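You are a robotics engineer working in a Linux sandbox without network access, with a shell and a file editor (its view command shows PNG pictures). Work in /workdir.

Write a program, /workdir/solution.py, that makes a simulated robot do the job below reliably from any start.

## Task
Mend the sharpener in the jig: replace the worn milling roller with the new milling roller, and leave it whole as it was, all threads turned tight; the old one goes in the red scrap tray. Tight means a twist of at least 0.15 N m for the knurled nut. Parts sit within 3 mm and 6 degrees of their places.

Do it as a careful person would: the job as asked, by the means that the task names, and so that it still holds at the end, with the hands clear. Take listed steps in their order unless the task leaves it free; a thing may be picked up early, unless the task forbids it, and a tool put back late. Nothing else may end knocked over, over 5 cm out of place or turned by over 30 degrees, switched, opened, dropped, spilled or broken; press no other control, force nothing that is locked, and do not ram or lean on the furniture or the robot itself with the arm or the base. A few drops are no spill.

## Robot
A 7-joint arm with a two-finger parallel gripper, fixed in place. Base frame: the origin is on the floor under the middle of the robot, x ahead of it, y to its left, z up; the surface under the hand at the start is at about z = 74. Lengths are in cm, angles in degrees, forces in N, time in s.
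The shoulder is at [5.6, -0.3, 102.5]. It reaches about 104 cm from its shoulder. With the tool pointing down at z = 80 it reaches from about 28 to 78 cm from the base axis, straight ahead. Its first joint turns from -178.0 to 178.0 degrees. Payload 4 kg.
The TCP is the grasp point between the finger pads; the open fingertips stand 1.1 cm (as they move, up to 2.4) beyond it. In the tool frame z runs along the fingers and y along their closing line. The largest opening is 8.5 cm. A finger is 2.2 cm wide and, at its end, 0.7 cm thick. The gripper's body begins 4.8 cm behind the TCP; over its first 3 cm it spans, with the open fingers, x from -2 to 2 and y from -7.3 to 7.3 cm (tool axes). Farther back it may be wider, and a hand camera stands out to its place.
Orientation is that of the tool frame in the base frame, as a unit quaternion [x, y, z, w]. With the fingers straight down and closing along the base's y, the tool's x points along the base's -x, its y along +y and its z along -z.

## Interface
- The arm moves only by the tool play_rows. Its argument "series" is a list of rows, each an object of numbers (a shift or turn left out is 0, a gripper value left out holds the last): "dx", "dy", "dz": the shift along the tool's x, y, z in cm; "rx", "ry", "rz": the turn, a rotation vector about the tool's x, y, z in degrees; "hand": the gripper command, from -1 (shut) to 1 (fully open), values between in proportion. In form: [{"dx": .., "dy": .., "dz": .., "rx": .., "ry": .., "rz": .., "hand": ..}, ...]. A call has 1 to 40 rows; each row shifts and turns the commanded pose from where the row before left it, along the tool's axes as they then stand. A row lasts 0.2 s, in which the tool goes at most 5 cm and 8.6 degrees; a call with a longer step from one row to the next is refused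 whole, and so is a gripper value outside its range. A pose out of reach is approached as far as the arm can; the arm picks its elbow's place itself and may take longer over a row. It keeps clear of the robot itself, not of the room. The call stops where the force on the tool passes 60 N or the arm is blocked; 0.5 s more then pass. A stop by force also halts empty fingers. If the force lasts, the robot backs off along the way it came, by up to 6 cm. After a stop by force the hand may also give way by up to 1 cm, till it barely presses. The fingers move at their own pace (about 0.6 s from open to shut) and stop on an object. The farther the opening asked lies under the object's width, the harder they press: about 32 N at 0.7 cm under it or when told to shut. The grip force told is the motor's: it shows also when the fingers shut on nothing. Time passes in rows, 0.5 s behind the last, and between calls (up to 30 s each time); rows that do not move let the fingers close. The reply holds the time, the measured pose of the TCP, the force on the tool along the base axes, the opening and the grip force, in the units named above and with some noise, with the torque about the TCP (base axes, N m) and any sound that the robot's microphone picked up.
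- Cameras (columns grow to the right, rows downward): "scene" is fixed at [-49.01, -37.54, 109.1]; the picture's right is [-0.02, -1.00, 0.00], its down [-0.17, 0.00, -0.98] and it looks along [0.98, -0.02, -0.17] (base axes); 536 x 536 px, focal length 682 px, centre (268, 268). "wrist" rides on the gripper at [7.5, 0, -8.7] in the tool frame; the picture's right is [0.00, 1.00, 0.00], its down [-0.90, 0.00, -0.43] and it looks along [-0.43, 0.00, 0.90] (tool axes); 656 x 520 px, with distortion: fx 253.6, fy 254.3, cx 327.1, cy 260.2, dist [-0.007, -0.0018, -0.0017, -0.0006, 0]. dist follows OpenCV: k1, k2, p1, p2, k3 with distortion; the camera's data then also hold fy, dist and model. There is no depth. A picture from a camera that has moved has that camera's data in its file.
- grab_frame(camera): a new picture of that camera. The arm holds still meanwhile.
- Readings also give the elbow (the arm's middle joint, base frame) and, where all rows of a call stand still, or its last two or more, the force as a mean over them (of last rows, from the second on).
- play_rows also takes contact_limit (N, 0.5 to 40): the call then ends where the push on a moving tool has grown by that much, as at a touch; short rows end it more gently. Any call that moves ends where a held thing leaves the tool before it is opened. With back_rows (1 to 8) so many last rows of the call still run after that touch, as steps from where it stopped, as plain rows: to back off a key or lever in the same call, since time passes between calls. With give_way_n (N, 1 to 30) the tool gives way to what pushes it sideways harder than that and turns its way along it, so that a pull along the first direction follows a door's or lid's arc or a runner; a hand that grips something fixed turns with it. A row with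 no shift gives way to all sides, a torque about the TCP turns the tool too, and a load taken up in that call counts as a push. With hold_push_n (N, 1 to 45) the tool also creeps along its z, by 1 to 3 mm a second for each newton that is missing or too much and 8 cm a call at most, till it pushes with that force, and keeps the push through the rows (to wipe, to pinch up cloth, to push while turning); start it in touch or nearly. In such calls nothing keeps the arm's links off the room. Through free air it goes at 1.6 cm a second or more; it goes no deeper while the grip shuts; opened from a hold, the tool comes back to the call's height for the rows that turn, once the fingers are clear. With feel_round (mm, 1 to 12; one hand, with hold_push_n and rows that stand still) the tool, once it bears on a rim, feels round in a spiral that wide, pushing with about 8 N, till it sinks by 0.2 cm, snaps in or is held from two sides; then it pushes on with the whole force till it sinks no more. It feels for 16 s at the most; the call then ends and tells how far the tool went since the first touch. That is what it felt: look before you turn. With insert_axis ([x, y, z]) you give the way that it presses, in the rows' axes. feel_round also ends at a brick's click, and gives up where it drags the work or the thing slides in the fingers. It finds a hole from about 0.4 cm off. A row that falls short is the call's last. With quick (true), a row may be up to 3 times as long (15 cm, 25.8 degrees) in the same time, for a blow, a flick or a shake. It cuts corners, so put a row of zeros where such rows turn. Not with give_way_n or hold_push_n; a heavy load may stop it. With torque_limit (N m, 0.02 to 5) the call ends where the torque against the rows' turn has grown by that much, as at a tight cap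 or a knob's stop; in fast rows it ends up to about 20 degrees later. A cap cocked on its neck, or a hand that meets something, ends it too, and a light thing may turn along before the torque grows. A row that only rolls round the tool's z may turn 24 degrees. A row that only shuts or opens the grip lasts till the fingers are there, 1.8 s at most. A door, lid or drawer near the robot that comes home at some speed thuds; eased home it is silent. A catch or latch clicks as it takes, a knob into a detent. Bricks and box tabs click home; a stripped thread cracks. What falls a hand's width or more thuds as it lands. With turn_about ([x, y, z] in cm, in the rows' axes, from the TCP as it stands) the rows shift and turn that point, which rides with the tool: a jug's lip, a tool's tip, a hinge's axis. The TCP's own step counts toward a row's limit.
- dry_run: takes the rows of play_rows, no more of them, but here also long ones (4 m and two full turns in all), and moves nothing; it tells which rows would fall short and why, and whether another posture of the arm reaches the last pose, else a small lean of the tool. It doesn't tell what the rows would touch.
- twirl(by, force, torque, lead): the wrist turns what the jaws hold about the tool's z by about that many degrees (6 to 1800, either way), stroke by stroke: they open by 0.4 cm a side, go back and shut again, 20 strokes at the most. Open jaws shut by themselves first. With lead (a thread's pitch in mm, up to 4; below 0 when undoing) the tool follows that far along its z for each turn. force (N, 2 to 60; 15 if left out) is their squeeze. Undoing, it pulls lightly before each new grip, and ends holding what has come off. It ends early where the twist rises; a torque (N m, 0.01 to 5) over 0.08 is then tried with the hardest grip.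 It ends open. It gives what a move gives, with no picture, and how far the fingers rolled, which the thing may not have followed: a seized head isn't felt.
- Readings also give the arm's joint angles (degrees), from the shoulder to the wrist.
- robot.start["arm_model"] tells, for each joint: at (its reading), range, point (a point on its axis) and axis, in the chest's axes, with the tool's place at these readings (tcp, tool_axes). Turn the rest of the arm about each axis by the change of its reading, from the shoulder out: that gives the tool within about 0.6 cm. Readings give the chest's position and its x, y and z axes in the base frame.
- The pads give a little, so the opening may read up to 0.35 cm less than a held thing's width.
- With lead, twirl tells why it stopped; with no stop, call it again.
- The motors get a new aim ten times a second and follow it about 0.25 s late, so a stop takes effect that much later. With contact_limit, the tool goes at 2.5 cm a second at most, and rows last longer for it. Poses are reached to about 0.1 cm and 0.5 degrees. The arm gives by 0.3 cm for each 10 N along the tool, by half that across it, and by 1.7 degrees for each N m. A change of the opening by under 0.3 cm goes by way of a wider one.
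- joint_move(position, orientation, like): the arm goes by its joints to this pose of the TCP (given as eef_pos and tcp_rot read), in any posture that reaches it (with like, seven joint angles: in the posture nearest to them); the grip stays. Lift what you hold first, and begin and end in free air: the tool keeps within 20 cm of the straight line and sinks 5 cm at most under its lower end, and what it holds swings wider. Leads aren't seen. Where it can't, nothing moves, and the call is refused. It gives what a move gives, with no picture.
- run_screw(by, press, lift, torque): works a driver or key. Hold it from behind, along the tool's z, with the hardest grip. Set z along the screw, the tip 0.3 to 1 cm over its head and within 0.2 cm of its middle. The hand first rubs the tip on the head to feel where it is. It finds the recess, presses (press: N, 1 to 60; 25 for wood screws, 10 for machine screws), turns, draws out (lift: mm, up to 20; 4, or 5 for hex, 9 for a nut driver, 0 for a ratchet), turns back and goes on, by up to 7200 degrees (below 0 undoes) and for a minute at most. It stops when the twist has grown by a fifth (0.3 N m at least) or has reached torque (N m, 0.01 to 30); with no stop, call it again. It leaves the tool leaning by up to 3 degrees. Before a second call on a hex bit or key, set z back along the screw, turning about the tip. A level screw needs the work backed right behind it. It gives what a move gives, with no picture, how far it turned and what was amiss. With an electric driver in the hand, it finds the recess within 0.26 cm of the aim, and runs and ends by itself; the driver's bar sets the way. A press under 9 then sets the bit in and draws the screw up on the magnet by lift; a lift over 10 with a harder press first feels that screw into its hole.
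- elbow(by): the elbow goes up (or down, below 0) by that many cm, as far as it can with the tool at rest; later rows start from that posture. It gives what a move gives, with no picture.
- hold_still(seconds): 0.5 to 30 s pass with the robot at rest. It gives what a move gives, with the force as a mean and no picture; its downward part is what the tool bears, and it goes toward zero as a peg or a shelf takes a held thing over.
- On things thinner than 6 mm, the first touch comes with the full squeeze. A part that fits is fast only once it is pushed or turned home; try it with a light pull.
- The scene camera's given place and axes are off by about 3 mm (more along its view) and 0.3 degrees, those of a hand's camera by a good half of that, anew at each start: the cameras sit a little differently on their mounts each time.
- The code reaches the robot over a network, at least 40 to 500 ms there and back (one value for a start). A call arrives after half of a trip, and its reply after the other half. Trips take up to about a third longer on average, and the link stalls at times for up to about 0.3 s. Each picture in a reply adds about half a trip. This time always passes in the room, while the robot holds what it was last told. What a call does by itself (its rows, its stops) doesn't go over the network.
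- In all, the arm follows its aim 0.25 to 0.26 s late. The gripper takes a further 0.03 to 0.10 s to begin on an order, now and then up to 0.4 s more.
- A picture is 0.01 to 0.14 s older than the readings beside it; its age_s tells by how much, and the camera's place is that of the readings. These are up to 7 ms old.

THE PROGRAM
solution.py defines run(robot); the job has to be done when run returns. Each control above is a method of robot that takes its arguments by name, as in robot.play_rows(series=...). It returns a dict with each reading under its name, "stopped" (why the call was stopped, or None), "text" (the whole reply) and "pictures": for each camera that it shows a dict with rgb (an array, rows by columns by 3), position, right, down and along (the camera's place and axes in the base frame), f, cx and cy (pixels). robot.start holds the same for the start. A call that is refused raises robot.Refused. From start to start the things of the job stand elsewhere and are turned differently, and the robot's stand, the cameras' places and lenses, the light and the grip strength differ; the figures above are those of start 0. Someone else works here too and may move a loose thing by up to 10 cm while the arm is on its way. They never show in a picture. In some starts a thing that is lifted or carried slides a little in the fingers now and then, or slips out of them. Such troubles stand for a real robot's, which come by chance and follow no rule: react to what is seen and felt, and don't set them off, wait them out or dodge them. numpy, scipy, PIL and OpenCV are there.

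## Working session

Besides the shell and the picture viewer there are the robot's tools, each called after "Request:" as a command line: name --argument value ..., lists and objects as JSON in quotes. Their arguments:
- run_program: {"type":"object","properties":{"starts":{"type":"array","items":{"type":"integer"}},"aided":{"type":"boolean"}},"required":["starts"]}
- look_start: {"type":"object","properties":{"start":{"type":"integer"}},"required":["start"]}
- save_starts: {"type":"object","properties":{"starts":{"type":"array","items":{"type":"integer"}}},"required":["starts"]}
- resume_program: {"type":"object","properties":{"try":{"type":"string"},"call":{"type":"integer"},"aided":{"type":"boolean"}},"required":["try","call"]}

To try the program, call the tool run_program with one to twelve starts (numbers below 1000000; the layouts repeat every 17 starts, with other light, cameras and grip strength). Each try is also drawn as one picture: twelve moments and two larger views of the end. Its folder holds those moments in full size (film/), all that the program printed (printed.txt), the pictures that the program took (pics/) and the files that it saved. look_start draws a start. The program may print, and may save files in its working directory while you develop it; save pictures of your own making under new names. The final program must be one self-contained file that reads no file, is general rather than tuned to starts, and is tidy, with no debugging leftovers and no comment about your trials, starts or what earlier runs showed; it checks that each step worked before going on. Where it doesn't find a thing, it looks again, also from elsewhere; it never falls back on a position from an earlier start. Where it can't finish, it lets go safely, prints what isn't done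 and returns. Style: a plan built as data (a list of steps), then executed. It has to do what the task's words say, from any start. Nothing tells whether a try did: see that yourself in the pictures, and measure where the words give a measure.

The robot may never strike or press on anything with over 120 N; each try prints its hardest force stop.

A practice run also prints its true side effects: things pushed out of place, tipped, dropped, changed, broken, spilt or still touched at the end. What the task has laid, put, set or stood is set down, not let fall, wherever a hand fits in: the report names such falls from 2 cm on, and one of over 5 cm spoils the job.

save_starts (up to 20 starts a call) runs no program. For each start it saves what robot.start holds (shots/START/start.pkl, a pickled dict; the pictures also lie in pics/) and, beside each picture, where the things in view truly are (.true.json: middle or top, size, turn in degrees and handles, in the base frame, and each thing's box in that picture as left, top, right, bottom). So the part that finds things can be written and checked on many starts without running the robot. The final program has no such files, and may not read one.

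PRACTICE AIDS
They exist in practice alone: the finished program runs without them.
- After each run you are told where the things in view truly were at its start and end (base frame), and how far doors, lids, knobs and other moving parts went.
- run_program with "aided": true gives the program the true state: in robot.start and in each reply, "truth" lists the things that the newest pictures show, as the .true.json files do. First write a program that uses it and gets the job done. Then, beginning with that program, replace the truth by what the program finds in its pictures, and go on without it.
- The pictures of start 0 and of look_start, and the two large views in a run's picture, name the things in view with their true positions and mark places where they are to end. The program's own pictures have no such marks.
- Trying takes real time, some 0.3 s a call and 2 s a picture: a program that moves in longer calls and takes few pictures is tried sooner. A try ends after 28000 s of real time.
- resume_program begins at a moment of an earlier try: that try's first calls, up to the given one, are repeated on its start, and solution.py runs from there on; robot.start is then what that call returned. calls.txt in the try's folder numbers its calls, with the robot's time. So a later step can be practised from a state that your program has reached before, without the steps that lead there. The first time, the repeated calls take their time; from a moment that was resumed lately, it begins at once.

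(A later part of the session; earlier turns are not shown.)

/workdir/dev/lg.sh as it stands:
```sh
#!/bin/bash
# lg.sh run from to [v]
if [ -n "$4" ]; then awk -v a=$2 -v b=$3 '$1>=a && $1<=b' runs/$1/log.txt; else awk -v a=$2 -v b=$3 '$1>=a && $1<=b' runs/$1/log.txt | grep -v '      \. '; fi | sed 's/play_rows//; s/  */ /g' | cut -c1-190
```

Request:
run_program --starts '[0,2,4,5,6,7,8,9,11,12,14,16]' --aided true

```text
start 0: the program ran to its end; ended at 1309 s after 638 calls; force stops 0; side effects: none; picture: runs/019_start0/film.png
truly, at the start (base frame, cm): new milling roller middle [18.8, -51.5, 78.3], turned -140.0 degrees; ring gear middle [39.6, -38.2, 85.3], turned -135.0 degrees; sharpener top middle [39.6, -38.2, 87.0], turned -135.0 degrees; knurled nut middle [42.4, -35.3, 88.3], turned -135.0 degrees; knurled nut middle [36.8, -41.0, 88.3], turned -135.0 degrees; worn milling roller middle [38.8, -37.4, 83.6], turned -135.0 degrees; red scrap tray top [29.7, -56.6, 74.4], turned -135.0 degrees; sharpener body middle [39.6, -38.2, 81.5], turned -135.0 degrees; roller holder middle [18.8, -51.5, 75.6], turned -140.0 degrees
truly, at the end (base frame, cm): new milling roller middle [38.9, -37.4, 83.6], turned -136.0 degrees; ring gear middle [39.7, -38.2, 85.3], turned -136.0 degrees; sharpener top middle [39.6, -38.2, 87.0], turned -136.0 degrees; knurled nut middle [42.5, -35.4, 88.3], turned -57.0 degrees; knurled nut middle [36.8, -41.0, 88.3], turned -23.0 degrees; worn milling roller middle [29.7, -56.5, 77.3], turned -156.0 degrees; red scrap tray top [29.7, -56.6, 74.4], turned -135.0 degrees; scrap tray middle [29.7, -56.6, 75.4], turned -135.0 degrees; roller holder middle [18.9, -51.5, 75.6], turned -140.0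 degrees; sharpener body middle [39.6, -38.2, 81.5], turned -136.0 degrees; leaflet middle [63.2, -68.1, 87.3], turned -141.0 degrees
put on the ring gear: the part slipped out of the fingers
The sharpener is mended.

start 2: the program ran to its end; ended at 1470 s after 708 calls; force stops 0; side effects: none; picture: runs/019_start2/film.png
truly, at the start (base frame, cm): new milling roller middle [24.7, -48.4, 78.3], turned -110.0 degrees; ring gear middle [43.1, -48.8, 85.3], turned -135.0 degrees; sharpener top middle [43.1, -48.8, 87.0], turned -135.0 degrees; knurled nut middle [46.0, -46.0, 88.3], turned -135.0 degrees; knurled nut middle [40.3, -51.6, 88.3], turned -135.0 degrees; worn milling roller middle [42.4, -48.0, 83.6], turned -135.0 degrees; red scrap tray top [33.2, -67.2, 74.4], turned -135.0 degrees; roller holder middle [24.7, -48.4, 75.6], turned -110.0 degrees
truly, at the end (base frame, cm): new milling roller middle [42.4, -48.0, 83.6], turned -99.0 degrees; ring gear middle [43.1, -48.8, 85.3], turned -136.0 degrees; sharpener top middle [43.1, -48.8, 87.0], turned -136.0 degrees; knurled nut middle [46.0, -46.0, 88.3], turned -62.0 degrees; knurled nut middle [40.3, -51.6, 88.3], turned -41.0 degrees; worn milling roller middle [33.1, -67.1, 77.3], turned -142.0 degrees; red scrap tray top [33.2, -67.2, 74.4], turned -135.0 degrees; scrap tray middle [33.2, -67.2, 75.4], turned -135.0 degrees; sharpener body middle [43.1, -48.8, 81.5], turned -136.0 degrees; roller holder middle [24.7, -48.4, 75.6], turned -110.0 degrees; leaflet middle [64.4, -74.0, 87.3], turned -132.0 degrees
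take off the second nut: nothing bears the second nut where it should
put on the top: the top is no longer where it was
put on the top: the top is no longer where it was
screw on the second nut: the part slipped out of the fingers
The sharpener is mended.

start 4: the program ran to its end; ended at 905 s after 400 calls; force stops 0; side effects: none; picture: runs/019_start4/film.png
truly, at the start (base frame, cm): new milling roller middle [22.7, -56.8, 78.3], turned -100.0 degrees; ring gear middle [39.6, -52.3, 85.3], turned -135.0 degrees; sharpener top middle [39.6, -52.3, 87.0], turned -135.0 degrees; knurled nut middle [42.4, -49.5, 88.3], turned -135.0 degrees; knurled nut middle [36.8, -55.1, 88.3], turned -135.0 degrees; worn milling roller middle [38.8, -51.5, 83.6], turned -135.0 degrees; red scrap tray top [29.7, -70.7, 74.4], turned -135.0 degrees
truly, at the end (base frame, cm): new milling roller middle [22.7, -56.8, 78.3], turned -100.0 degrees; ring gear middle [51.0, -41.0, 74.4], turned -135.0 degrees; sharpener top middle [43.9, -33.9, 75.3], turned -135.0 degrees; knurled nut middle [52.3, -28.2, 75.2], turned 28.0 degrees; knurled nut middle [56.6, -32.5, 75.2], turned 33.0 degrees; worn milling roller middle [29.9, -71.0, 77.3], turned -124.0 degrees; red scrap tray top [29.7, -70.7, 74.4], turned -135.0 degrees; leaflet middle [61.5, -57.4, 87.3], turned -131.0 degrees; sharpener body middle [39.6, -52.3, 81.5], turned -135.0 degrees
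put in the new roller: the roller holder is nowhere to be seen
put in the new roller: the roller holder is nowhere to be seen
put in the new roller: the roller holder is nowhere to be seen
put in the new roller: the roller holder is nowhere to be seen
put in the new roller: the roller holder is nowhere to be seen
put in the new roller: the roller holder is nowhere to be seen
Not done: put in the new roller; put on the ring gear; put on the top; screw on the second nut; screw on the first nut; see that the worn roller is still in the tray

start 5: the program ran to its end; ended at 1027 s after 415 calls; force stops 0; side effects: none; picture: runs/019_start5/film.png
truly, at the start (base frame, cm): new milling roller middle [27.7, -49.2, 78.3], turned -126.0 degrees; ring gear middle [43.1, -41.7, 85.3], turned -135.0 degrees; sharpener top middle [43.1, -41.7, 87.0], turned -135.0 degrees; knurled nut middle [46.0, -38.9, 88.3], turned -135.0 degrees; knurled nut middle [40.3, -44.5, 88.3], turned -135.0 degrees; worn milling roller middle [42.4, -40.9, 83.6], turned -135.0 degrees; red scrap tray top [33.2, -60.1, 74.4], turned -135.0 degrees; sharpener body middle [43.1, -41.7, 81.5], turned -135.0 degrees
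truly, at the end (base frame, cm): new milling roller middle [27.7, -49.2, 78.3], turned -126.0 degrees; ring gear middle [54.5, -30.2, 74.4], turned -134.0 degrees; sharpener top middle [47.3, -23.3, 75.3], turned -135.0 degrees; knurled nut middle [55.7, -17.6, 75.2], turned 28.0 degrees; knurled nut middle [59.9, -21.7, 75.2], turned 42.0 degrees; worn milling roller middle [33.2, -59.9, 77.3], turned -155.0 degrees; red scrap tray top [33.2, -60.1, 74.4], turned -135.0 degrees; sharpener body middle [43.1, -41.7, 81.5], turned -135.0 degrees
take off the top: the part slipped out of the fingers
put in the new roller: the roller holder is nowhere to be seen
put in the new roller: the roller holder is nowhere to be seen
put in the new roller: the roller holder is nowhere to be seen
put in the new roller: the roller holder is nowhere to be seen
put in the new roller: the roller holder is nowhere to be seen
put in the new roller: the roller holder is nowhere to be seen
Not done: put in the new roller; put on the ring gear; put on the top; screw on the second nut; screw on the first nut; see that the worn roller is still in the tray

start 6: the program ran to its end; ended at 942 s after 443 calls; force stops 0; side effects: none; picture: runs/019_start6/film.png
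truly, at the start (base frame, cm): new milling roller middle [32.2, -56.9, 78.3], turned -170.0 degrees; ring gear middle [50.2, -48.8, 85.3], turned -135.0 degrees; sharpener top middle [50.2, -48.8, 87.0], turned -135.0 degrees; knurled nut middle [53.0, -46.0, 88.3], turned -135.0 degrees; knurled nut middle [47.4, -51.6, 88.3], turned -135.0 degrees; worn milling roller middle [49.4, -48.0, 83.6], turned -135.0 degrees; red scrap tray top [40.3, -67.2, 74.4], turned -135.0 degrees
truly, at the end (base frame, cm): new milling roller middle [32.2, -56.9, 78.3], turned -170.0 degrees; ring gear middle [61.6, -37.5, 74.4], turned -134.0 degrees; sharpener top middle [54.4, -30.3, 75.3], turned -135.0 degrees; knurled nut middle [62.8, -24.8, 75.2], turned 29.0 degrees; knurled nut middle [67.1, -28.9, 75.2], turned 41.0 degrees; worn milling roller middle [40.2, -67.2, 77.3], turned -130.0 degrees; red scrap tray top [40.3, -67.2, 74.4], turned -135.0 degrees; sharpener body middle [50.2, -48.8, 81.5], turned -135.0 degrees
put in the new roller: the roller holder is nowhere to be seen
put in the new roller: the roller holder is nowhere to be seen
put in the new roller: the roller holder is nowhere to be seen
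put in the new roller: the roller holder is nowhere to be seen
put in the new roller: the roller holder is nowhere to be seen
put in the new roller: the roller holder is nowhere to be seen
Not done: put in the new roller; put on the ring gear; put on the top; screw on the second nut; screw on the first nut; see that the worn roller is still in the tray

start 7: the program ran to its end; ended at 1175 s after 462 calls; force stops 0; side effects: none; picture: runs/019_start7/film.png
truly, at the start (base frame, cm): new milling roller middle [31.2, -59.5, 78.3], turned -104.0 degrees; ring gear middle [50.2, -48.8, 85.3], turned -135.0 degrees; sharpener top middle [50.2, -48.8, 87.0], turned -135.0 degrees; knurled nut middle [53.0, -46.0, 88.3], turned -135.0 degrees; knurled nut middle [47.4, -51.6, 88.3], turned -135.0 degrees; worn milling roller middle [49.4, -48.0, 83.6], turned -135.0 degrees; red scrap tray top [40.3, -67.2, 74.4], turned -135.0 degrees; sharpener body middle [50.2, -48.8, 81.5], turned -135.0 degrees; roller holder middle [31.2, -59.5, 75.6], turned -104.0 degrees
truly, at the end (base frame, cm): new milling roller middle [31.2, -59.5, 78.3], turned -104.0 degrees; ring gear middle [61.6, -37.5, 74.4], turned -135.0 degrees; sharpener top middle [54.5, -30.3, 75.3], turned -135.0 degrees; knurled nut middle [63.0, -24.6, 75.2], turned 28.0 degrees; knurled nut middle [67.3, -28.8, 75.2], turned 39.0 degrees; worn milling roller middle [40.4, -67.1, 77.3], turned -141.0 degrees; red scrap tray top [40.3, -67.2, 74.4], turned -135.0 degrees; sharpener body middle [50.2, -48.8, 81.5], turned -134.0 degrees
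take off the top: the part slipped out of the fingers
put in the new roller: the roller holder is nowhere to be seen
put in the new roller: the roller holder is nowhere to be seen
put in the new roller: the roller holder is nowhere to be seen
put in the new roller: the roller holder is nowhere to be seen
put in the new roller: the roller holder is nowhere to be seen
put in the new roller: the roller holder is nowhere to be seen
Not done: put in the new roller; put on the ring gear; put on the top; screw on the second nut; screw on the first nut; see that the worn roller is still in the tray

start 8: the program ran to its end; ended at 1433 s after 644 calls; force stops 0; side effects: none; picture: runs/019_start8/film.png
truly, at the start (base frame, cm): new milling roller middle [17.6, -52.5, 78.3], turned -133.0 degrees; ring gear middle [36.1, -55.9, 85.3], turned -135.0 degrees; sharpener top middle [36.1, -55.9, 87.0], turned -135.0 degrees; knurled nut middle [38.9, -53.0, 88.3], turned -135.0 degrees; knurled nut middle [33.2, -58.7, 88.3], turned -135.0 degrees; worn milling roller middle [35.3, -55.1, 83.6], turned -135.0 degrees; red scrap tray top [26.2, -74.2, 74.4], turned -135.0 degrees; roller holder middle [17.6, -52.5, 75.6], turned -133.0 degrees
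truly, at the end (base frame, cm): new milling roller middle [35.3, -55.1, 83.6], turned -113.0 degrees; ring gear middle [36.1, -55.8, 85.3], turned -136.0 degrees; sharpener top middle [36.1, -55.8, 87.0], turned -136.0 degrees; knurled nut middle [39.0, -53.0, 88.3], turned -39.0 degrees; knurled nut middle [33.2, -58.6, 88.3], turned -39.0 degrees; worn milling roller middle [26.2, -74.3, 77.3], turned -73.0 degrees; red scrap tray top [26.2, -74.2, 74.4], turned -135.0 degrees; sharpener body middle [36.1, -55.8, 81.5], turned -136.0 degrees; scrap tray middle [26.2, -74.2, 75.4], turned -135.0 degrees; roller holder middle [17.7, -52.4, 75.6], turned -133.0 degrees; leaflet middle [54.5, -80.3, 87.3], turned -119.0 degrees
The sharpener is mended.

start 9: the program ran to its end; ended at 1407 s after 644 calls; force stops 0; side effects: none; picture: runs/019_start9/film.png
truly, at the start (base frame, cm): new milling roller middle [22.4, -53.0, 78.3], turned -112.0 degrees; ring gear middle [39.6, -52.3, 85.3], turned -135.0 degrees; sharpener top middle [39.6, -52.3, 87.0], turned -135.0 degrees; knurled nut middle [42.4, -49.5, 88.3], turned -135.0 degrees; knurled nut middle [36.8, -55.2, 88.3], turned -135.0 degrees; worn milling roller middle [38.8, -51.5, 83.6], turned -135.0 degrees; red scrap tray top [29.7, -70.7, 74.4], turned -135.0 degrees; roller holder middle [22.4, -53.0, 75.6], turned -112.0 degrees
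truly, at the end (base frame, cm): new milling roller middle [38.9, -51.5, 83.6], turned -94.0 degrees; ring gear middle [39.6, -52.3, 85.3], turned -135.0 degrees; sharpener top middle [39.6, -52.3, 87.0], turned -135.0 degrees; knurled nut middle [42.5, -49.5, 88.3], turned -32.0 degrees; knurled nut middle [36.8, -55.1, 88.3], turned -38.0 degrees; worn milling roller middle [29.6, -70.6, 77.3], turned -152.0 degrees; red scrap tray top [29.7, -70.7, 74.4], turned -135.0 degrees; scrap tray middle [29.7, -70.7, 75.4], turned -135.0 degrees; sharpener body middle [39.6, -52.3, 81.5], turned -136.0 degrees; roller holder middle [22.3, -53.0, 75.6], turned -112.0 degrees; leaflet middle [58.3, -74.9, 87.3], turned -144.0 degrees
put in the new roller: the roller holder is nowhere to be seen
The sharpener is mended.

start 11: the program ran to its end; ended at 908 s after 434 calls; force stops 0; side effects: none; picture: runs/019_start11/film.png
truly, at the start (base frame, cm): new milling roller middle [25.2, -47.2, 78.3], turned -106.0 degrees; ring gear middle [39.6, -45.3, 85.3], turned -135.0 degrees; sharpener top middle [39.6, -45.3, 87.0], turned -135.0 degrees; knurled nut middle [42.4, -42.4, 88.3], turned -135.0 degrees; knurled nut middle [36.8, -48.1, 88.3], turned -135.0 degrees; worn milling roller middle [38.8, -44.5, 83.6], turned -135.0 degrees; red scrap tray top [29.7, -63.6, 74.4], turned -135.0 degrees; sharpener body middle [39.6, -45.3, 81.5], turned -135.0 degrees; roller holder middle [25.2, -47.2, 75.6], turned -106.0 degrees
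truly, at the end (base frame, cm): new milling roller middle [25.2, -47.2, 78.3], turned -106.0 degrees; ring gear middle [50.8, -33.8, 74.4], turned -134.0 degrees; sharpener top middle [43.8, -26.8, 75.3], turned -135.0 degrees; knurled nut middle [52.1, -21.2, 75.2], turned 36.0 degrees; knurled nut middle [56.5, -25.1, 75.2], turned 33.0 degrees; worn milling roller middle [29.7, -63.4, 77.3], turned -154.0 degrees; sharpener body middle [39.6, -45.2, 81.5], turned -135.0 degrees; leaflet middle [65.4, -57.2, 87.3], turned -143.0 degrees
put in the new roller: the roller holder is nowhere to be seen
put in the new roller: the roller holder is nowhere to be seen
put in the new roller: the roller holder is nowhere to be seen
put in the new roller: the roller holder is nowhere to be seen
put in the new roller: the roller holder is nowhere to be seen
put in the new roller: the roller holder is nowhere to be seen
Not done: put in the new roller; put on the ring gear; put on the top; screw on the second nut; screw on the first nut; see that the worn roller is still in the tray

start 12: the program ran to its end; ended at 1465 s after 628 calls; force stops 0; side effects: none; picture: runs/019_start12/film.png
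truly, at the start (base frame, cm): new milling roller middle [20.5, -57.4, 78.3], turned -138.0 degrees; ring gear middle [36.1, -55.9, 85.3], turned -135.0 degrees; sharpener top middle [36.1, -55.9, 87.0], turned -135.0 degrees; knurled nut middle [38.9, -53.0, 88.3], turned -135.0 degrees; knurled nut middle [33.2, -58.7, 88.3], turned -135.0 degrees; worn milling roller middle [35.3, -55.1, 83.6], turned -135.0 degrees; red scrap tray top [26.2, -74.2, 74.4], turned -135.0 degrees; roller holder middle [20.5, -57.4, 75.6], turned -138.0 degrees
truly, at the end (base frame, cm): new milling roller middle [35.3, -55.0, 83.6], turned -134.0 degrees; ring gear middle [36.1, -55.8, 85.3], turned -136.0 degrees; sharpener top middle [36.1, -55.8, 87.0], turned -136.0 degrees; knurled nut middle [38.9, -53.1, 88.3], turned -44.0 degrees; knurled nut middle [33.2, -58.6, 88.3], turned -42.0 degrees; worn milling roller middle [26.0, -74.5, 77.3], turned -161.0 degrees; red scrap tray top [26.2, -74.2, 74.4], turned -135.0 degrees; sharpener body middle [36.1, -55.8, 81.5], turned -136.0 degrees; scrap tray middle [26.2, -74.2, 75.4], turned -135.0 degrees; roller holder middle [20.5, -57.4, 75.6], turned -138.0 degrees; leaflet middle [58.1, -77.4, 87.3], turned -124.0 degrees
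The sharpener is mended.

start 14: the program ran to its end; ended at 1061 s after 472 calls; force stops 0; side effects: none; picture: runs/019_start14/film.png
truly, at the start (base frame, cm): new milling roller middle [34.8, -36.4, 78.3], turned -160.0 degrees; ring gear middle [50.2, -41.7, 85.3], turned -135.0 degrees; sharpener top middle [50.2, -41.7, 87.0], turned -135.0 degrees; knurled nut middle [53.0, -38.9, 88.3], turned -135.0 degrees; knurled nut middle [47.4, -44.5, 88.3], turned -135.0 degrees; worn milling roller middle [49.4, -40.9, 83.6], turned -135.0 degrees; red scrap tray top [40.3, -60.1, 74.4], turned -135.0 degrees; roller holder middle [34.8, -36.4, 75.6], turned -160.0 degrees; sharpener body middle [50.2, -41.7, 81.5], turned -135.0 degrees
truly, at the end (base frame, cm): new milling roller middle [34.8, -36.4, 78.3], turned -160.0 degrees; ring gear middle [61.6, -30.4, 74.4], turned -135.0 degrees; sharpener top middle [54.5, -23.2, 75.3], turned -135.0 degrees; knurled nut middle [62.9, -17.6, 75.2], turned 18.0 degrees; knurled nut middle [67.2, -22.0, 75.2], turned 36.0 degrees; worn milling roller middle [40.4, -60.1, 77.3], turned -155.0 degrees; red scrap tray top [40.3, -60.1, 74.4], turned -135.0 degrees
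put in the new roller: the roller holder is nowhere to be seen
put in the new roller: the roller holder is nowhere to be seen
put in the new roller: the roller holder is nowhere to be seen
put in the new roller: the roller holder is nowhere to be seen
put in the new roller: the roller holder is nowhere to be seen
put in the new roller: the roller holder is nowhere to be seen
Not done: put in the new roller; put on the ring gear; put on the top; screw on the second nut; screw on the first nut; see that the worn roller is still in the tray

start 16: the program ran to its end; ended at 984 s after 829 calls; force stops 0; side effects: none; picture: runs/019_start16/film.png
truly, at the start (base frame, cm): new milling roller middle [23.5, -54.7, 78.3], turned -129.0 degrees; ring gear middle [43.1, -55.9, 85.3], turned -135.0 degrees; sharpener top middle [43.1, -55.9, 87.0], turned -135.0 degrees; knurled nut middle [46.0, -53.0, 88.3], turned -135.0 degrees; knurled nut middle [40.3, -58.7, 88.3], turned -135.0 degrees; worn milling roller middle [42.4, -55.1, 83.6], turned -135.0 degrees; red scrap tray top [33.2, -74.2, 74.4], turned -135.0 degrees
truly, at the end (base frame, cm): new milling roller middle [42.3, -55.1, 83.6], turned -127.0 degrees; ring gear middle [59.1, -51.2, 74.4], turned -132.0 degrees; sharpener top middle [47.1, -37.3, 75.3], turned -134.0 degrees; knurled nut middle [55.5, -31.6, 75.2], turned 30.0 degrees; knurled nut middle [59.7, -35.9, 75.2], turned 34.0 degrees; worn milling roller middle [33.3, -74.4, 77.3], turned -138.0 degrees; red scrap tray top [33.2, -74.2, 74.4], turned -135.0 degrees; sharpener body middle [43.1, -55.9, 81.5], turned -135.0 degrees; leaflet middle [51.7, -79.0, 87.3], turned -135.0 degrees; roller holder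 middle [23.5, -54.7, 75.6], turned -129.0 degrees; scrap tray middle [33.2, -74.2, 75.4], turned -135.0 degrees
put on the ring gear: the part slipped out of the fingers
put on the ring gear: the ring gear is no longer where it was
put on the ring gear: the ring gear can't be gripped where it lies
put on the ring gear: the ring gear can't be gripped where it lies
put on the ring gear: the ring gear can't be gripped where it lies
put on the ring gear: the ring gear can't be gripped where it lies
Not done: put on the ring gear; put on the top; screw on the second nut; screw on the first nut; see that the worn roller is still in the tray
```

```bash
cd /workdir; grep -n '!!' runs/019_start{2,16,0,5,7}/log.txt | grep -v "holder is nowhere" | cut -c1-170; echo; dev/lg.sh 019_start2 150 200 v | cut -c1-170
```

```text
runs/019_start2/log.txt:170: 160  396.6   !! put Trouble('nothing bears the second nut where it should')
runs/019_start2/log.txt:428: 384  844.0   !! pick Trouble('the top is no longer where it was')
runs/019_start2/log.txt:450: 435  889.7   !! pick Trouble('the top is no longer where it was')
runs/019_start2/log.txt:522: 498 1022.8   !! put Trouble('the part slipped out of the fingers')
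runs/019_start16/log.txt:383: 352  780.4   !! put Trouble('the part slipped out of the fingers')
runs/019_start16/log.txt:403: 370  821.2   !! pick Trouble('the ring gear is no longer where it was')
runs/019_start0/log.txt:392: 354  751.7    !! push Trouble('the part slipped out of the fingers')
runs/019_start5/log.txt:190: 180  472.6    !! push Trouble('the part slipped out of the fingers')
runs/019_start7/log.txt:197: 185  530.3   !! put Trouble('the part slipped out of the fingers')

 150 369.1 . 13 {'contact_limit': 3.0} [ 40.35 -51.6 92.58] j7 121 F [-0.4 0.3 -0.9] tz -0.01 w 2.50 g 26 
 151 370.3 . 3 [ 40.34 -51.61 92.57] j7 121 F [-0.1 0.18 -0.23] tz 0.01 w 2.50 g 27 
 151 370.3 push False short by [-0.02 -0.04 0.12]
 151 370.3 PUT second nut [ 60.09 -28.9 74. ] t0.0 y-134.9
 152 387.3 . 40 {'contact_limit': 7.0} [ 60.01 -28.82 78.94] j7 104 F [ 1. 0.4 -0.4] tz 0.01 w 2.50 g 26 
 153 387.3 grip second nut moved [ 0.06 -0.01 0.02] tip 2.1 support 0.53 ERR [-0.09 0.07 0.05] true tilt 0
 154 389.0 . 3 [ 59.99 -28.85 77.97] j7 101 F [-0.3 -0.1 -0.6] tz -0.01 w 2.50 g 26 
 155 389.8 . 1 [ 60.03 -28.84 78.1 ] j7 101 F [ 0.9 0.1 -0.2] tz 0.02 w 2.50 g 26 
 156 390.6 . 1 [ 60.12 -28.82 77.9 ] j7 101 F [ 0. 0.7 -0.4] tz -0.03 w 2.50 g 26 
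 157 391.4 . 1 [ 60.01 -28.91 77.97] j7 101 F [ 0.6 -0.1 -0.6] tz -0.03 w 2.50 g 26 
 158 392.6 . 3 [ 60.02 -28.91 77.96] j7 101 F [ 0.04 -0.34 -0.25] tz -0.03 w 2.50 g 25 
 159 395.4 . 11 {'contact_limit': 3.0} [ 60.14 -28.94 76.71] j7 100 F [-0.3 1. 1.1] tz 0.00 w 2.47 g 32 
 160 396.6 . 3 [ 60.12 -28.98 76.71] j7 100 F [0.18 0.3 0.95] tz -0.02 w 2.47 g 32 
 160 396.6 push False short by [ 0.04 -0.13 0.07]
 160 396.6 !! put Trouble('nothing bears the second nut where it should')
 161 397.8 . 3 [ 60.12 -28.98 76.71] j7 100 F [0.02 0.37 0.65] tz 0.02 w 2.47 g 32 
 162 400.4 . 10 {'contact_limit': 7.0} [ 60.12 -28.91 80.49] j7 102 F [ 0. -0.4 -0.1] tz 0.03 w 2.47 g 32 
 163 401.6 . 3 [ 60.11 -28.91 80.46] j7 102 F [-0.1 0.04 -0.11] tz 0.01 w 2.47 g 32 
 163 401.6 push False short by [ 0.03 -0.06 -0.03]
 163 401.6 PUT second nut [ 60.09 -28.9 74. ] t0.0 y-134.9
 164 403.7 . 4 {'contact_limit': 7.0} [ 60.06 -28.92 78.73] j7 101 F [ 0.5 -0.2 0.6] tz 0.05 w 2.47 g 31 
 165 403.7 grip second nut moved [-0.25 0.01 -0.02] tip 9.9 support 0.25 ERR [-0.05 0.05 -0.56] true tilt 0
 166 405.4 . 3 [ 60.08 -29.09 77.88] j7 111 F [0.6 0.4 0.2] tz 0.03 w 2.47 g 31 
 167 406.2 . 1 [ 60.17 -29.2 77.9 ] j7 111 F [-0.8 -0.4 -0.8] tz -0.02 w 2.47 g 31 
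 168 407.4 . 3 [ 60.18 -29.21 77.95] j7 111 F [ 0.19 0.07 -0.17] tz -0.03 w 2.47 g 31 
 169 410.2 . 11 {'contact_limit': 3.0} [ 60.19 -29.23 76.79] j7 111 F [ 0.4 -0.5 0.1] tz 0.02 w 2.47 g 32 stopped in row 11: the force on the tool changed by as much 
 170 411.6 . 4 [ 60.2 -29.23 76.79] j7 111 F [-0.33 0.48 2.21] tz 0.00 w 2.47 g 32 
 170 411.6 push True short by [ 0.05 -0.08 0.17]
 171 412.6 . 1 [ 60.2 -29.22 76.67] j7 111 F [-0.12 0.12 0.72] tz 0.02 w 3.95 g 0 
 172 414.8 . 8 [ 60.25 -29.21 79.65] j7 112 F [ 0.6 0.2 -0.1] tz 0.04 w 3.95 g 0 
 173 416.3 . 4 [ 60.28 -29.11 94.1 ] j7 116 F [ 0.8 0. -0.3] tz 0.02 w 3.95 g 0 
 174 417.9 . 5 [ 49.57 -32.62 106.01] j7 120 F [-0.5 -0.1 -0.4] tz 0.01 w 3.95 g 0 
 176 420.4 . 9 [ 57.99 -31. 93.95] j7 53 F [-0.5 -0.4 -0.1] tz 0.00 w 3.95 g 0 
 178 424.8 . 18 [ 60.66 -26.03 94.08] j7 -80 F [ 0. -0.1 -1. ] tz -0.01 w 3.95 g 0 
 179 424.8 rate second nut 2 views 1 guesses [0.84] [ 60.12 -28.85 74. ] t0.0 y104.7 tone [0.08 0.31] ERR [0.02 0.05 0. ] true tilt 0
 179 424.8 recognise second nut True cpu 0.1
 179 424.8 ===== take off the top
 180 428.0 . 11 [ 49.55 -32.5 106.07] j7 -145 F [ 0.7 -0.1 0. ] tz 0.00 w 3.95 g 0 
 182 430.5 . 8 [ 45.04 -46.32 94.11] j7 -78 F [ 0.2 -0.3 -0.1] tz 0.00 w 3.95 g 0 
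 184 434.9 . 18 [ 40.41 -49.68 94.12] j7 55 F [ 0.3 -0.8 0.4] tz 0.01 w 3.95 g 0 
 185 434.9 examine [ 43.13 -48.72 74. ] t0.0 y-135.1 in jig [ 0.02 -0.03] corr [ 0.07 0.01 -0.11] [0.06 0.24 0.13] ERR [0.03 0.08 0.05] true tilt 0 dyaw -0.1 {'body': 0.4
 185 434.9 plan top 8 goals [ 43.13 -48.72 87.84] lean 0 twist 98 cpu 0.0
 185 434.9 PICK top
 186 436.8 . 4 [ 43.19 -48.77 94.08] j7 78 F [ 0. -0.2 -0.1] tz -0.01 w 3.95 g 0 
 187 438.2 . 1 [ 43.19 -48.77 94.08] j7 79 F [-0.04 0.17 0.1 ] tz 0.00 w 7.36 g 0 
 188 440.4 . 8 {'contact_limit': 7.0} [ 43.16 -48.79 90.89] j7 78 F [-0.1 -0.3 0. ] tz 0.01 w 7.36 g 0 
 189 442.6 . 8 {'contact_limit': 7.0} [ 43.21 -48.82 87.89] j7 76 F [ 0.1 0.7 -0.7] tz 0.00 w 7.36 g 0 
 190 443.4 . 1 [ 43.2 -48.71 87.9 ] j7 76 F [ 0.1 -0.5 -0.3] tz -0.02 w 7.36 g 0 
 191 444.2 . 1 [ 43.11 -48.72 87.91] j7 76 F [0.4 0.9 0.5] tz 0.01 w 7.36 g 0 
 192 445.2 . 1 [ 43.11 -48.72 87.93] j7 76 F [-0.22 0.02 0.13] tz 0.01 w 5.81 g 29 
 193 446.5 . 3 [ 43.11 -48.72 87.93] j7 76 F [-0.02 0.04 0.13] tz 0.02 w 5.81 g 30 
 194 449.1 . 10 {'contact_limit': 7.0} [ 43.11 -48.65 91.73] j7 78 F [-0.1 -0.2 -0.5] tz 0.02 w 5.81 g 30 
 195 450.3 . 3 [ 43.09 -48.66 91.68] j7 78 F [ 0.07 0.04 -0.84] tz 0.03 w 5.81 g 29 
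 195 450.3 push False short by [-0.03 0.06 0.04]
 195 450.3 PUT top [ 47.39 -30.34 74. ] t0.0 y-135.0
 196 463.5 . 31 {'contact_limit': 7.0} [ 47.27 -30.19 77.72] j7 48 F [-0.4 0. -1. ] tz 0.01 w 5.81 g 30 
 197 463.5 grip top moved [-0.09 0.03 -0.04] tip 0.2 support 0.79 ERR [-0.05 0.03 0.04] true tilt 0 dyaw 0.3
 198 465.2 . 3 [ 47.46 -30.23 76.87] j7 48 F [-0.3 0. -1.6] tz 0.00 w 5.81 g 29 
 199 466.0 . 1 [ 47.42 -30.33 76.85] j7 48 F [ 0.7 0.5 -0.4] tz 0.02 w 5.81 g 30 
 200 466.8 . 1 [ 47.42 -30.21 76.93] j7 49 F [ 0.7 -0.4 0. ] tz 0.01 w 5.81 g 30 
```

View /workdir/runs/019_start16/film.png

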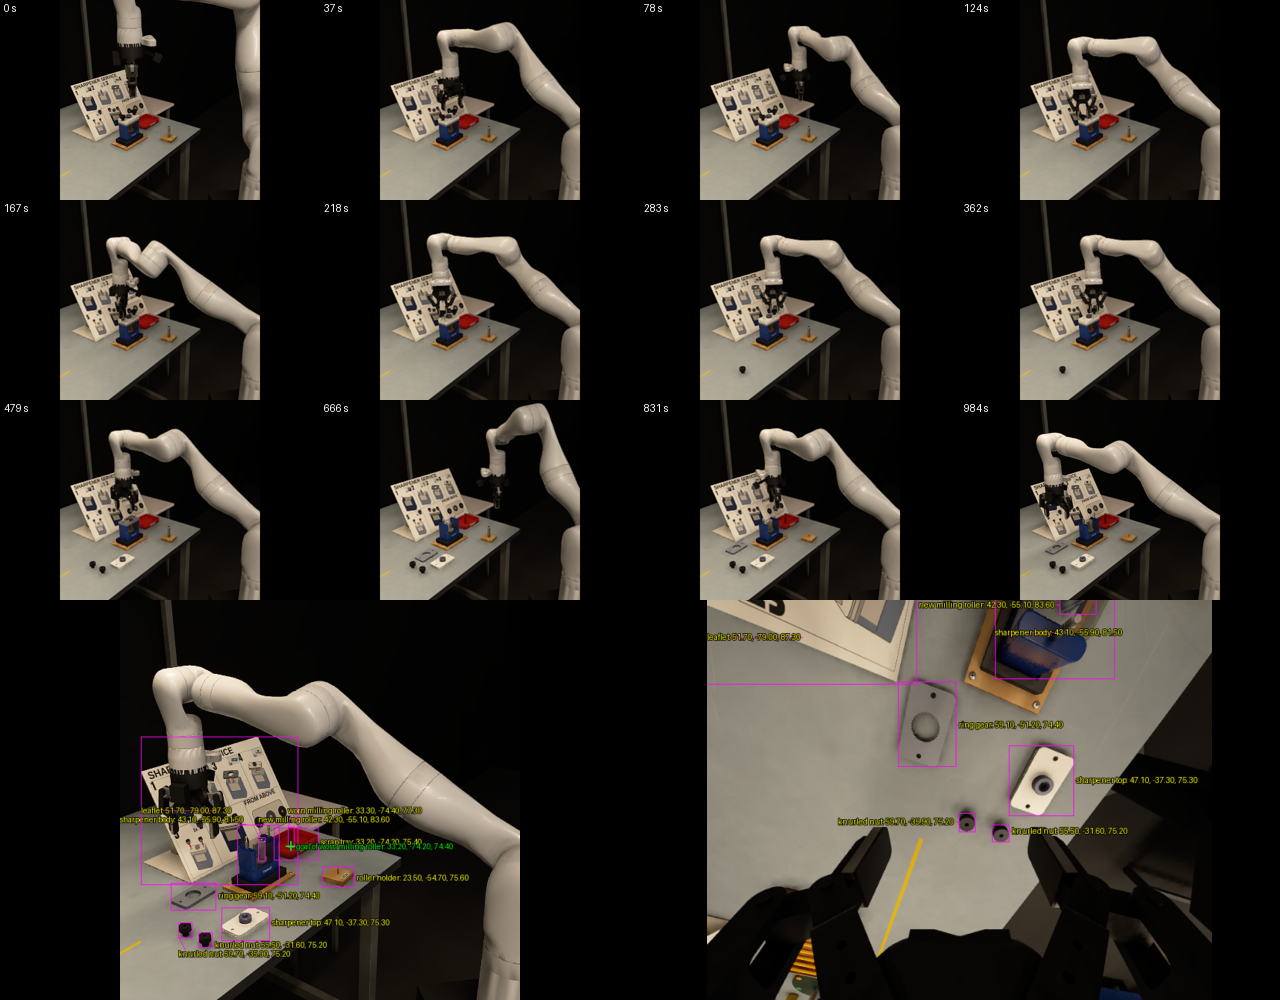

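```bash
cd /workdir; dev/lg.sh 019_start16 335 480 | cut -c1-200; grep -c dry_run runs/019_start16/calls.txt; dev/lg.sh 019_start2 372 445 | cut -c1-200
```

```text
 338 745.0 examine [ 43.08 -55.8 73.98] t0.0 y-134.2 in jig [0.03 0. ] corr [-0.06 0.13 0.32] [-0.2 0.24 -0.59] ERR [-0.02 0.1 0.03] true tilt 0 dyaw 0.8 {'body': 0.7, 'new ro': 0.7}
 342 751.1 rate ring gear 2 views 1 guesses [0.85] [ 54.3 -44.12 73.98] t0.0 y-133.6 tone [0.09 0.83] ERR [-0. 0.08 -0.02] true tilt 0 dyaw 0.4
 342 751.1 recognise ring gear True cpu 0.1
 342 751.1 plan ring gear 1 goals [ 54.3 -44.12 76.06] lean 0 twist -91 cpu 0.0
 342 751.1 PICK ring gear
 346 765.5 rate ring gear 3 views 1 guesses [0.77] [ 54.27 -44.13 73.98] t0.0 y-133.7 tone [0.09 0.82] ERR [-0.03 0.07 -0.02] true tilt 0 dyaw 0.3
 351 773.8 push False short by [-0.01 0.05 0.03]
 351 773.8 PUT ring gear [ 43.08 -55.8 84.88] t0.0 y-134.2
 352 780.4 !! put Trouble('the part slipped out of the fingers')
 361 794.7 examine [ 43.1 -55.78 73.98] t0.0 y-134.1 in jig [0.03 0. ] corr [-0.06 0.13 0.32] [-0.2 0.24 -0.59] ERR [0. 0.12 0.03] true tilt 0 dyaw 0.9 {'body': 0.7, 'new ro': 0.68}
 365 800.5 rate ring gear 2 views 1 guesses []
 365 800.5 rate ring gear 2 views 10 guesses [0.91 0.91 0.91 0.91 0.91 0.91 0.91 0.89 0.89 0.24] [ 51.99 -46.68 74.4 ] t4.4 y51.3 tone [0.09 0.85] ERR [ 0.02 0.13 -0.1 ] true tilt 5 dyaw 0.3
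 365 800.5 recognise ring gear True cpu 6.2
 365 800.5 plan ring gear 1 goals [ 52.14 -46.61 76.47] lean 4 twist 95 cpu 0.0
 365 800.5 PICK ring gear
 370 821.2 rate ring gear 3 views 1 guesses [0.6] [ 52. -46.69 74.44] t5.0 y-128.7 tone [0.09 0.82] ERR [-7.07 4.53 0.43] true tilt 0 dyaw 3.3
 370 821.2 !! pick Trouble('the ring gear is no longer where it was')
 379 835.5 examine [ 43.1 -55.77 73.98] t0.0 y-134.1 in jig [0.01 0. ] corr [-0.06 0.13 0.32] [-0.2 0.24 -0.59] ERR [-0. 0.13 0.03] true tilt 0 dyaw 0.9 {'body': 0.71, 'new ro': 0.67}
 383 841.4 rate ring gear 2 views 1 guesses [0.1] [ 52.07 -46.81 73.98] t0.0 y-134.2 tone [0.09 0.91] ERR [-7.03 4.39 -0.02] true tilt 0 dyaw -2.2
 383 841.4 rate ring gear 2 views 10 guesses [0.26] [ 53.72 -48.29 75.6 ] t17.5 y50.6 tone [0.1 0.81] ERR [-5.49 2.86 1.59] true tilt 0 dyaw 2.6
 383 841.4 recognise ring gear False cpu 5.3
 383 841.4 SEARCH ring gear [ 52.02 -46.67 74.8 ]
 385 849.4 rate ring gear 1 views 10 guesses [0.77 0.77 0.77 0.77 0.48 0.48 0.47 0.42 0.41 0.4 ] [ 59.2 -50.99 73.98] t0.0 y48.0 tone [0.07 0.85] ERR [ 0.1 0.21 -0.02] true tilt 0 dyaw -0.0
 389 860.1 rate ring gear 2 views 1 guesses [0.91] [ 59.15 -51.13 73.98] t0.0 y48.3 tone [0.08 0.79] ERR [ 0.05 0.07 -0.02] true tilt 0 dyaw 0.3
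 389 860.1 recognise ring gear True cpu 0.1
 429 860.1 plan ring gear 1 goals None cpu 1.1
 459 860.1 plan ring gear 8 goals None cpu 8.8
416
 376 823.2 examine [ 43.18 -48.71 74. ] t0.0 y-135.2 in jig [-0.04 0.02] corr [ 0.07 0.01 -0.11] [0.06 0.24 0.13] ERR [0.08 0.09 0.05] true tilt 0 dyaw -0.2 {'body': 0.46, 'ring g': 0.75, 'n
 380 829.7 rate top 2 views 1 guesses [0.9] [ 47.47 -30.26 74. ] t0.0 y-135.3 tone [0.04 1.32] ERR [0.07 0.04 0. ] true tilt 0 dyaw -0.3
 380 829.7 recognise top True cpu 0.1
 380 829.7 plan top 1 goals [ 47.47 -30.26 76.14] lean 0 twist -99 cpu 0.0
 380 829.7 PICK top
 384 844.0 rate top 3 views 1 guesses [0.58] [ 47.47 -30.26 74. ] t0.0 y-135.3 tone [0.04 1.05] ERR [-5.03 5.94 0. ] true tilt 0 dyaw -2.3
 384 844.0 !! pick Trouble('the top is no longer where it was')
 393 859.0 examine [ 43.18 -48.69 74. ] t0.0 y-135.1 in jig [-0.04 0.01] corr [ 0.07 0.01 -0.11] [0.06 0.24 0.13] ERR [0.08 0.11 0.05] true tilt 0 dyaw -0.1 {'body': 0.46, 'ring g': 0.74, 'n
 397 865.3 rate top 2 views 1 guesses [0.] [ 47.47 -30.26 74. ] t0.0 y-135.3 tone [0.02 0.98] ERR [-5.03 5.94 0. ] true tilt 0 dyaw -2.3
 397 865.3 rate top 2 views 4 guesses [0.55 0.53 0.35 0.33] [ 52.39 -35.98 76.72] t174.4 y46.8 tone [0.03 1.35] ERR [-0.02 0.13 0.13] true tilt 0 dyaw -0.2
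 397 865.3 recognise top True cpu 7.7
 397 865.3 plan top 1 goals None cpu 0.1
 397 865.3 plan top 8 goals None cpu 0.6
 430 865.3 plan top 4 goals [ 51.19 -37.26 77.15] lean 60 twist -121 cpu 0.7
 430 865.3 PICK top
 435 889.7 rate top 3 views 1 guesses [0.45] [ 52.43 -36.02 76.69] t176.0 y-133.1 tone [0.03 1.34] ERR [-0.01 0.12 0.09] true tilt 0 dyaw -0.1
 435 889.7 !! pick Trouble('the top is no longer where it was')
 444 904.2 examine [ 43.18 -48.72 74. ] t0.0 y-135.1 in jig [-0.04 0. ] corr [ 0.07 0.01 -0.11] [0.06 0.24 0.13] ERR [0.08 0.08 0.05] true tilt 0 dyaw -0.1 {'body': 0.49, 'ring g': 0.72, 'ne
```

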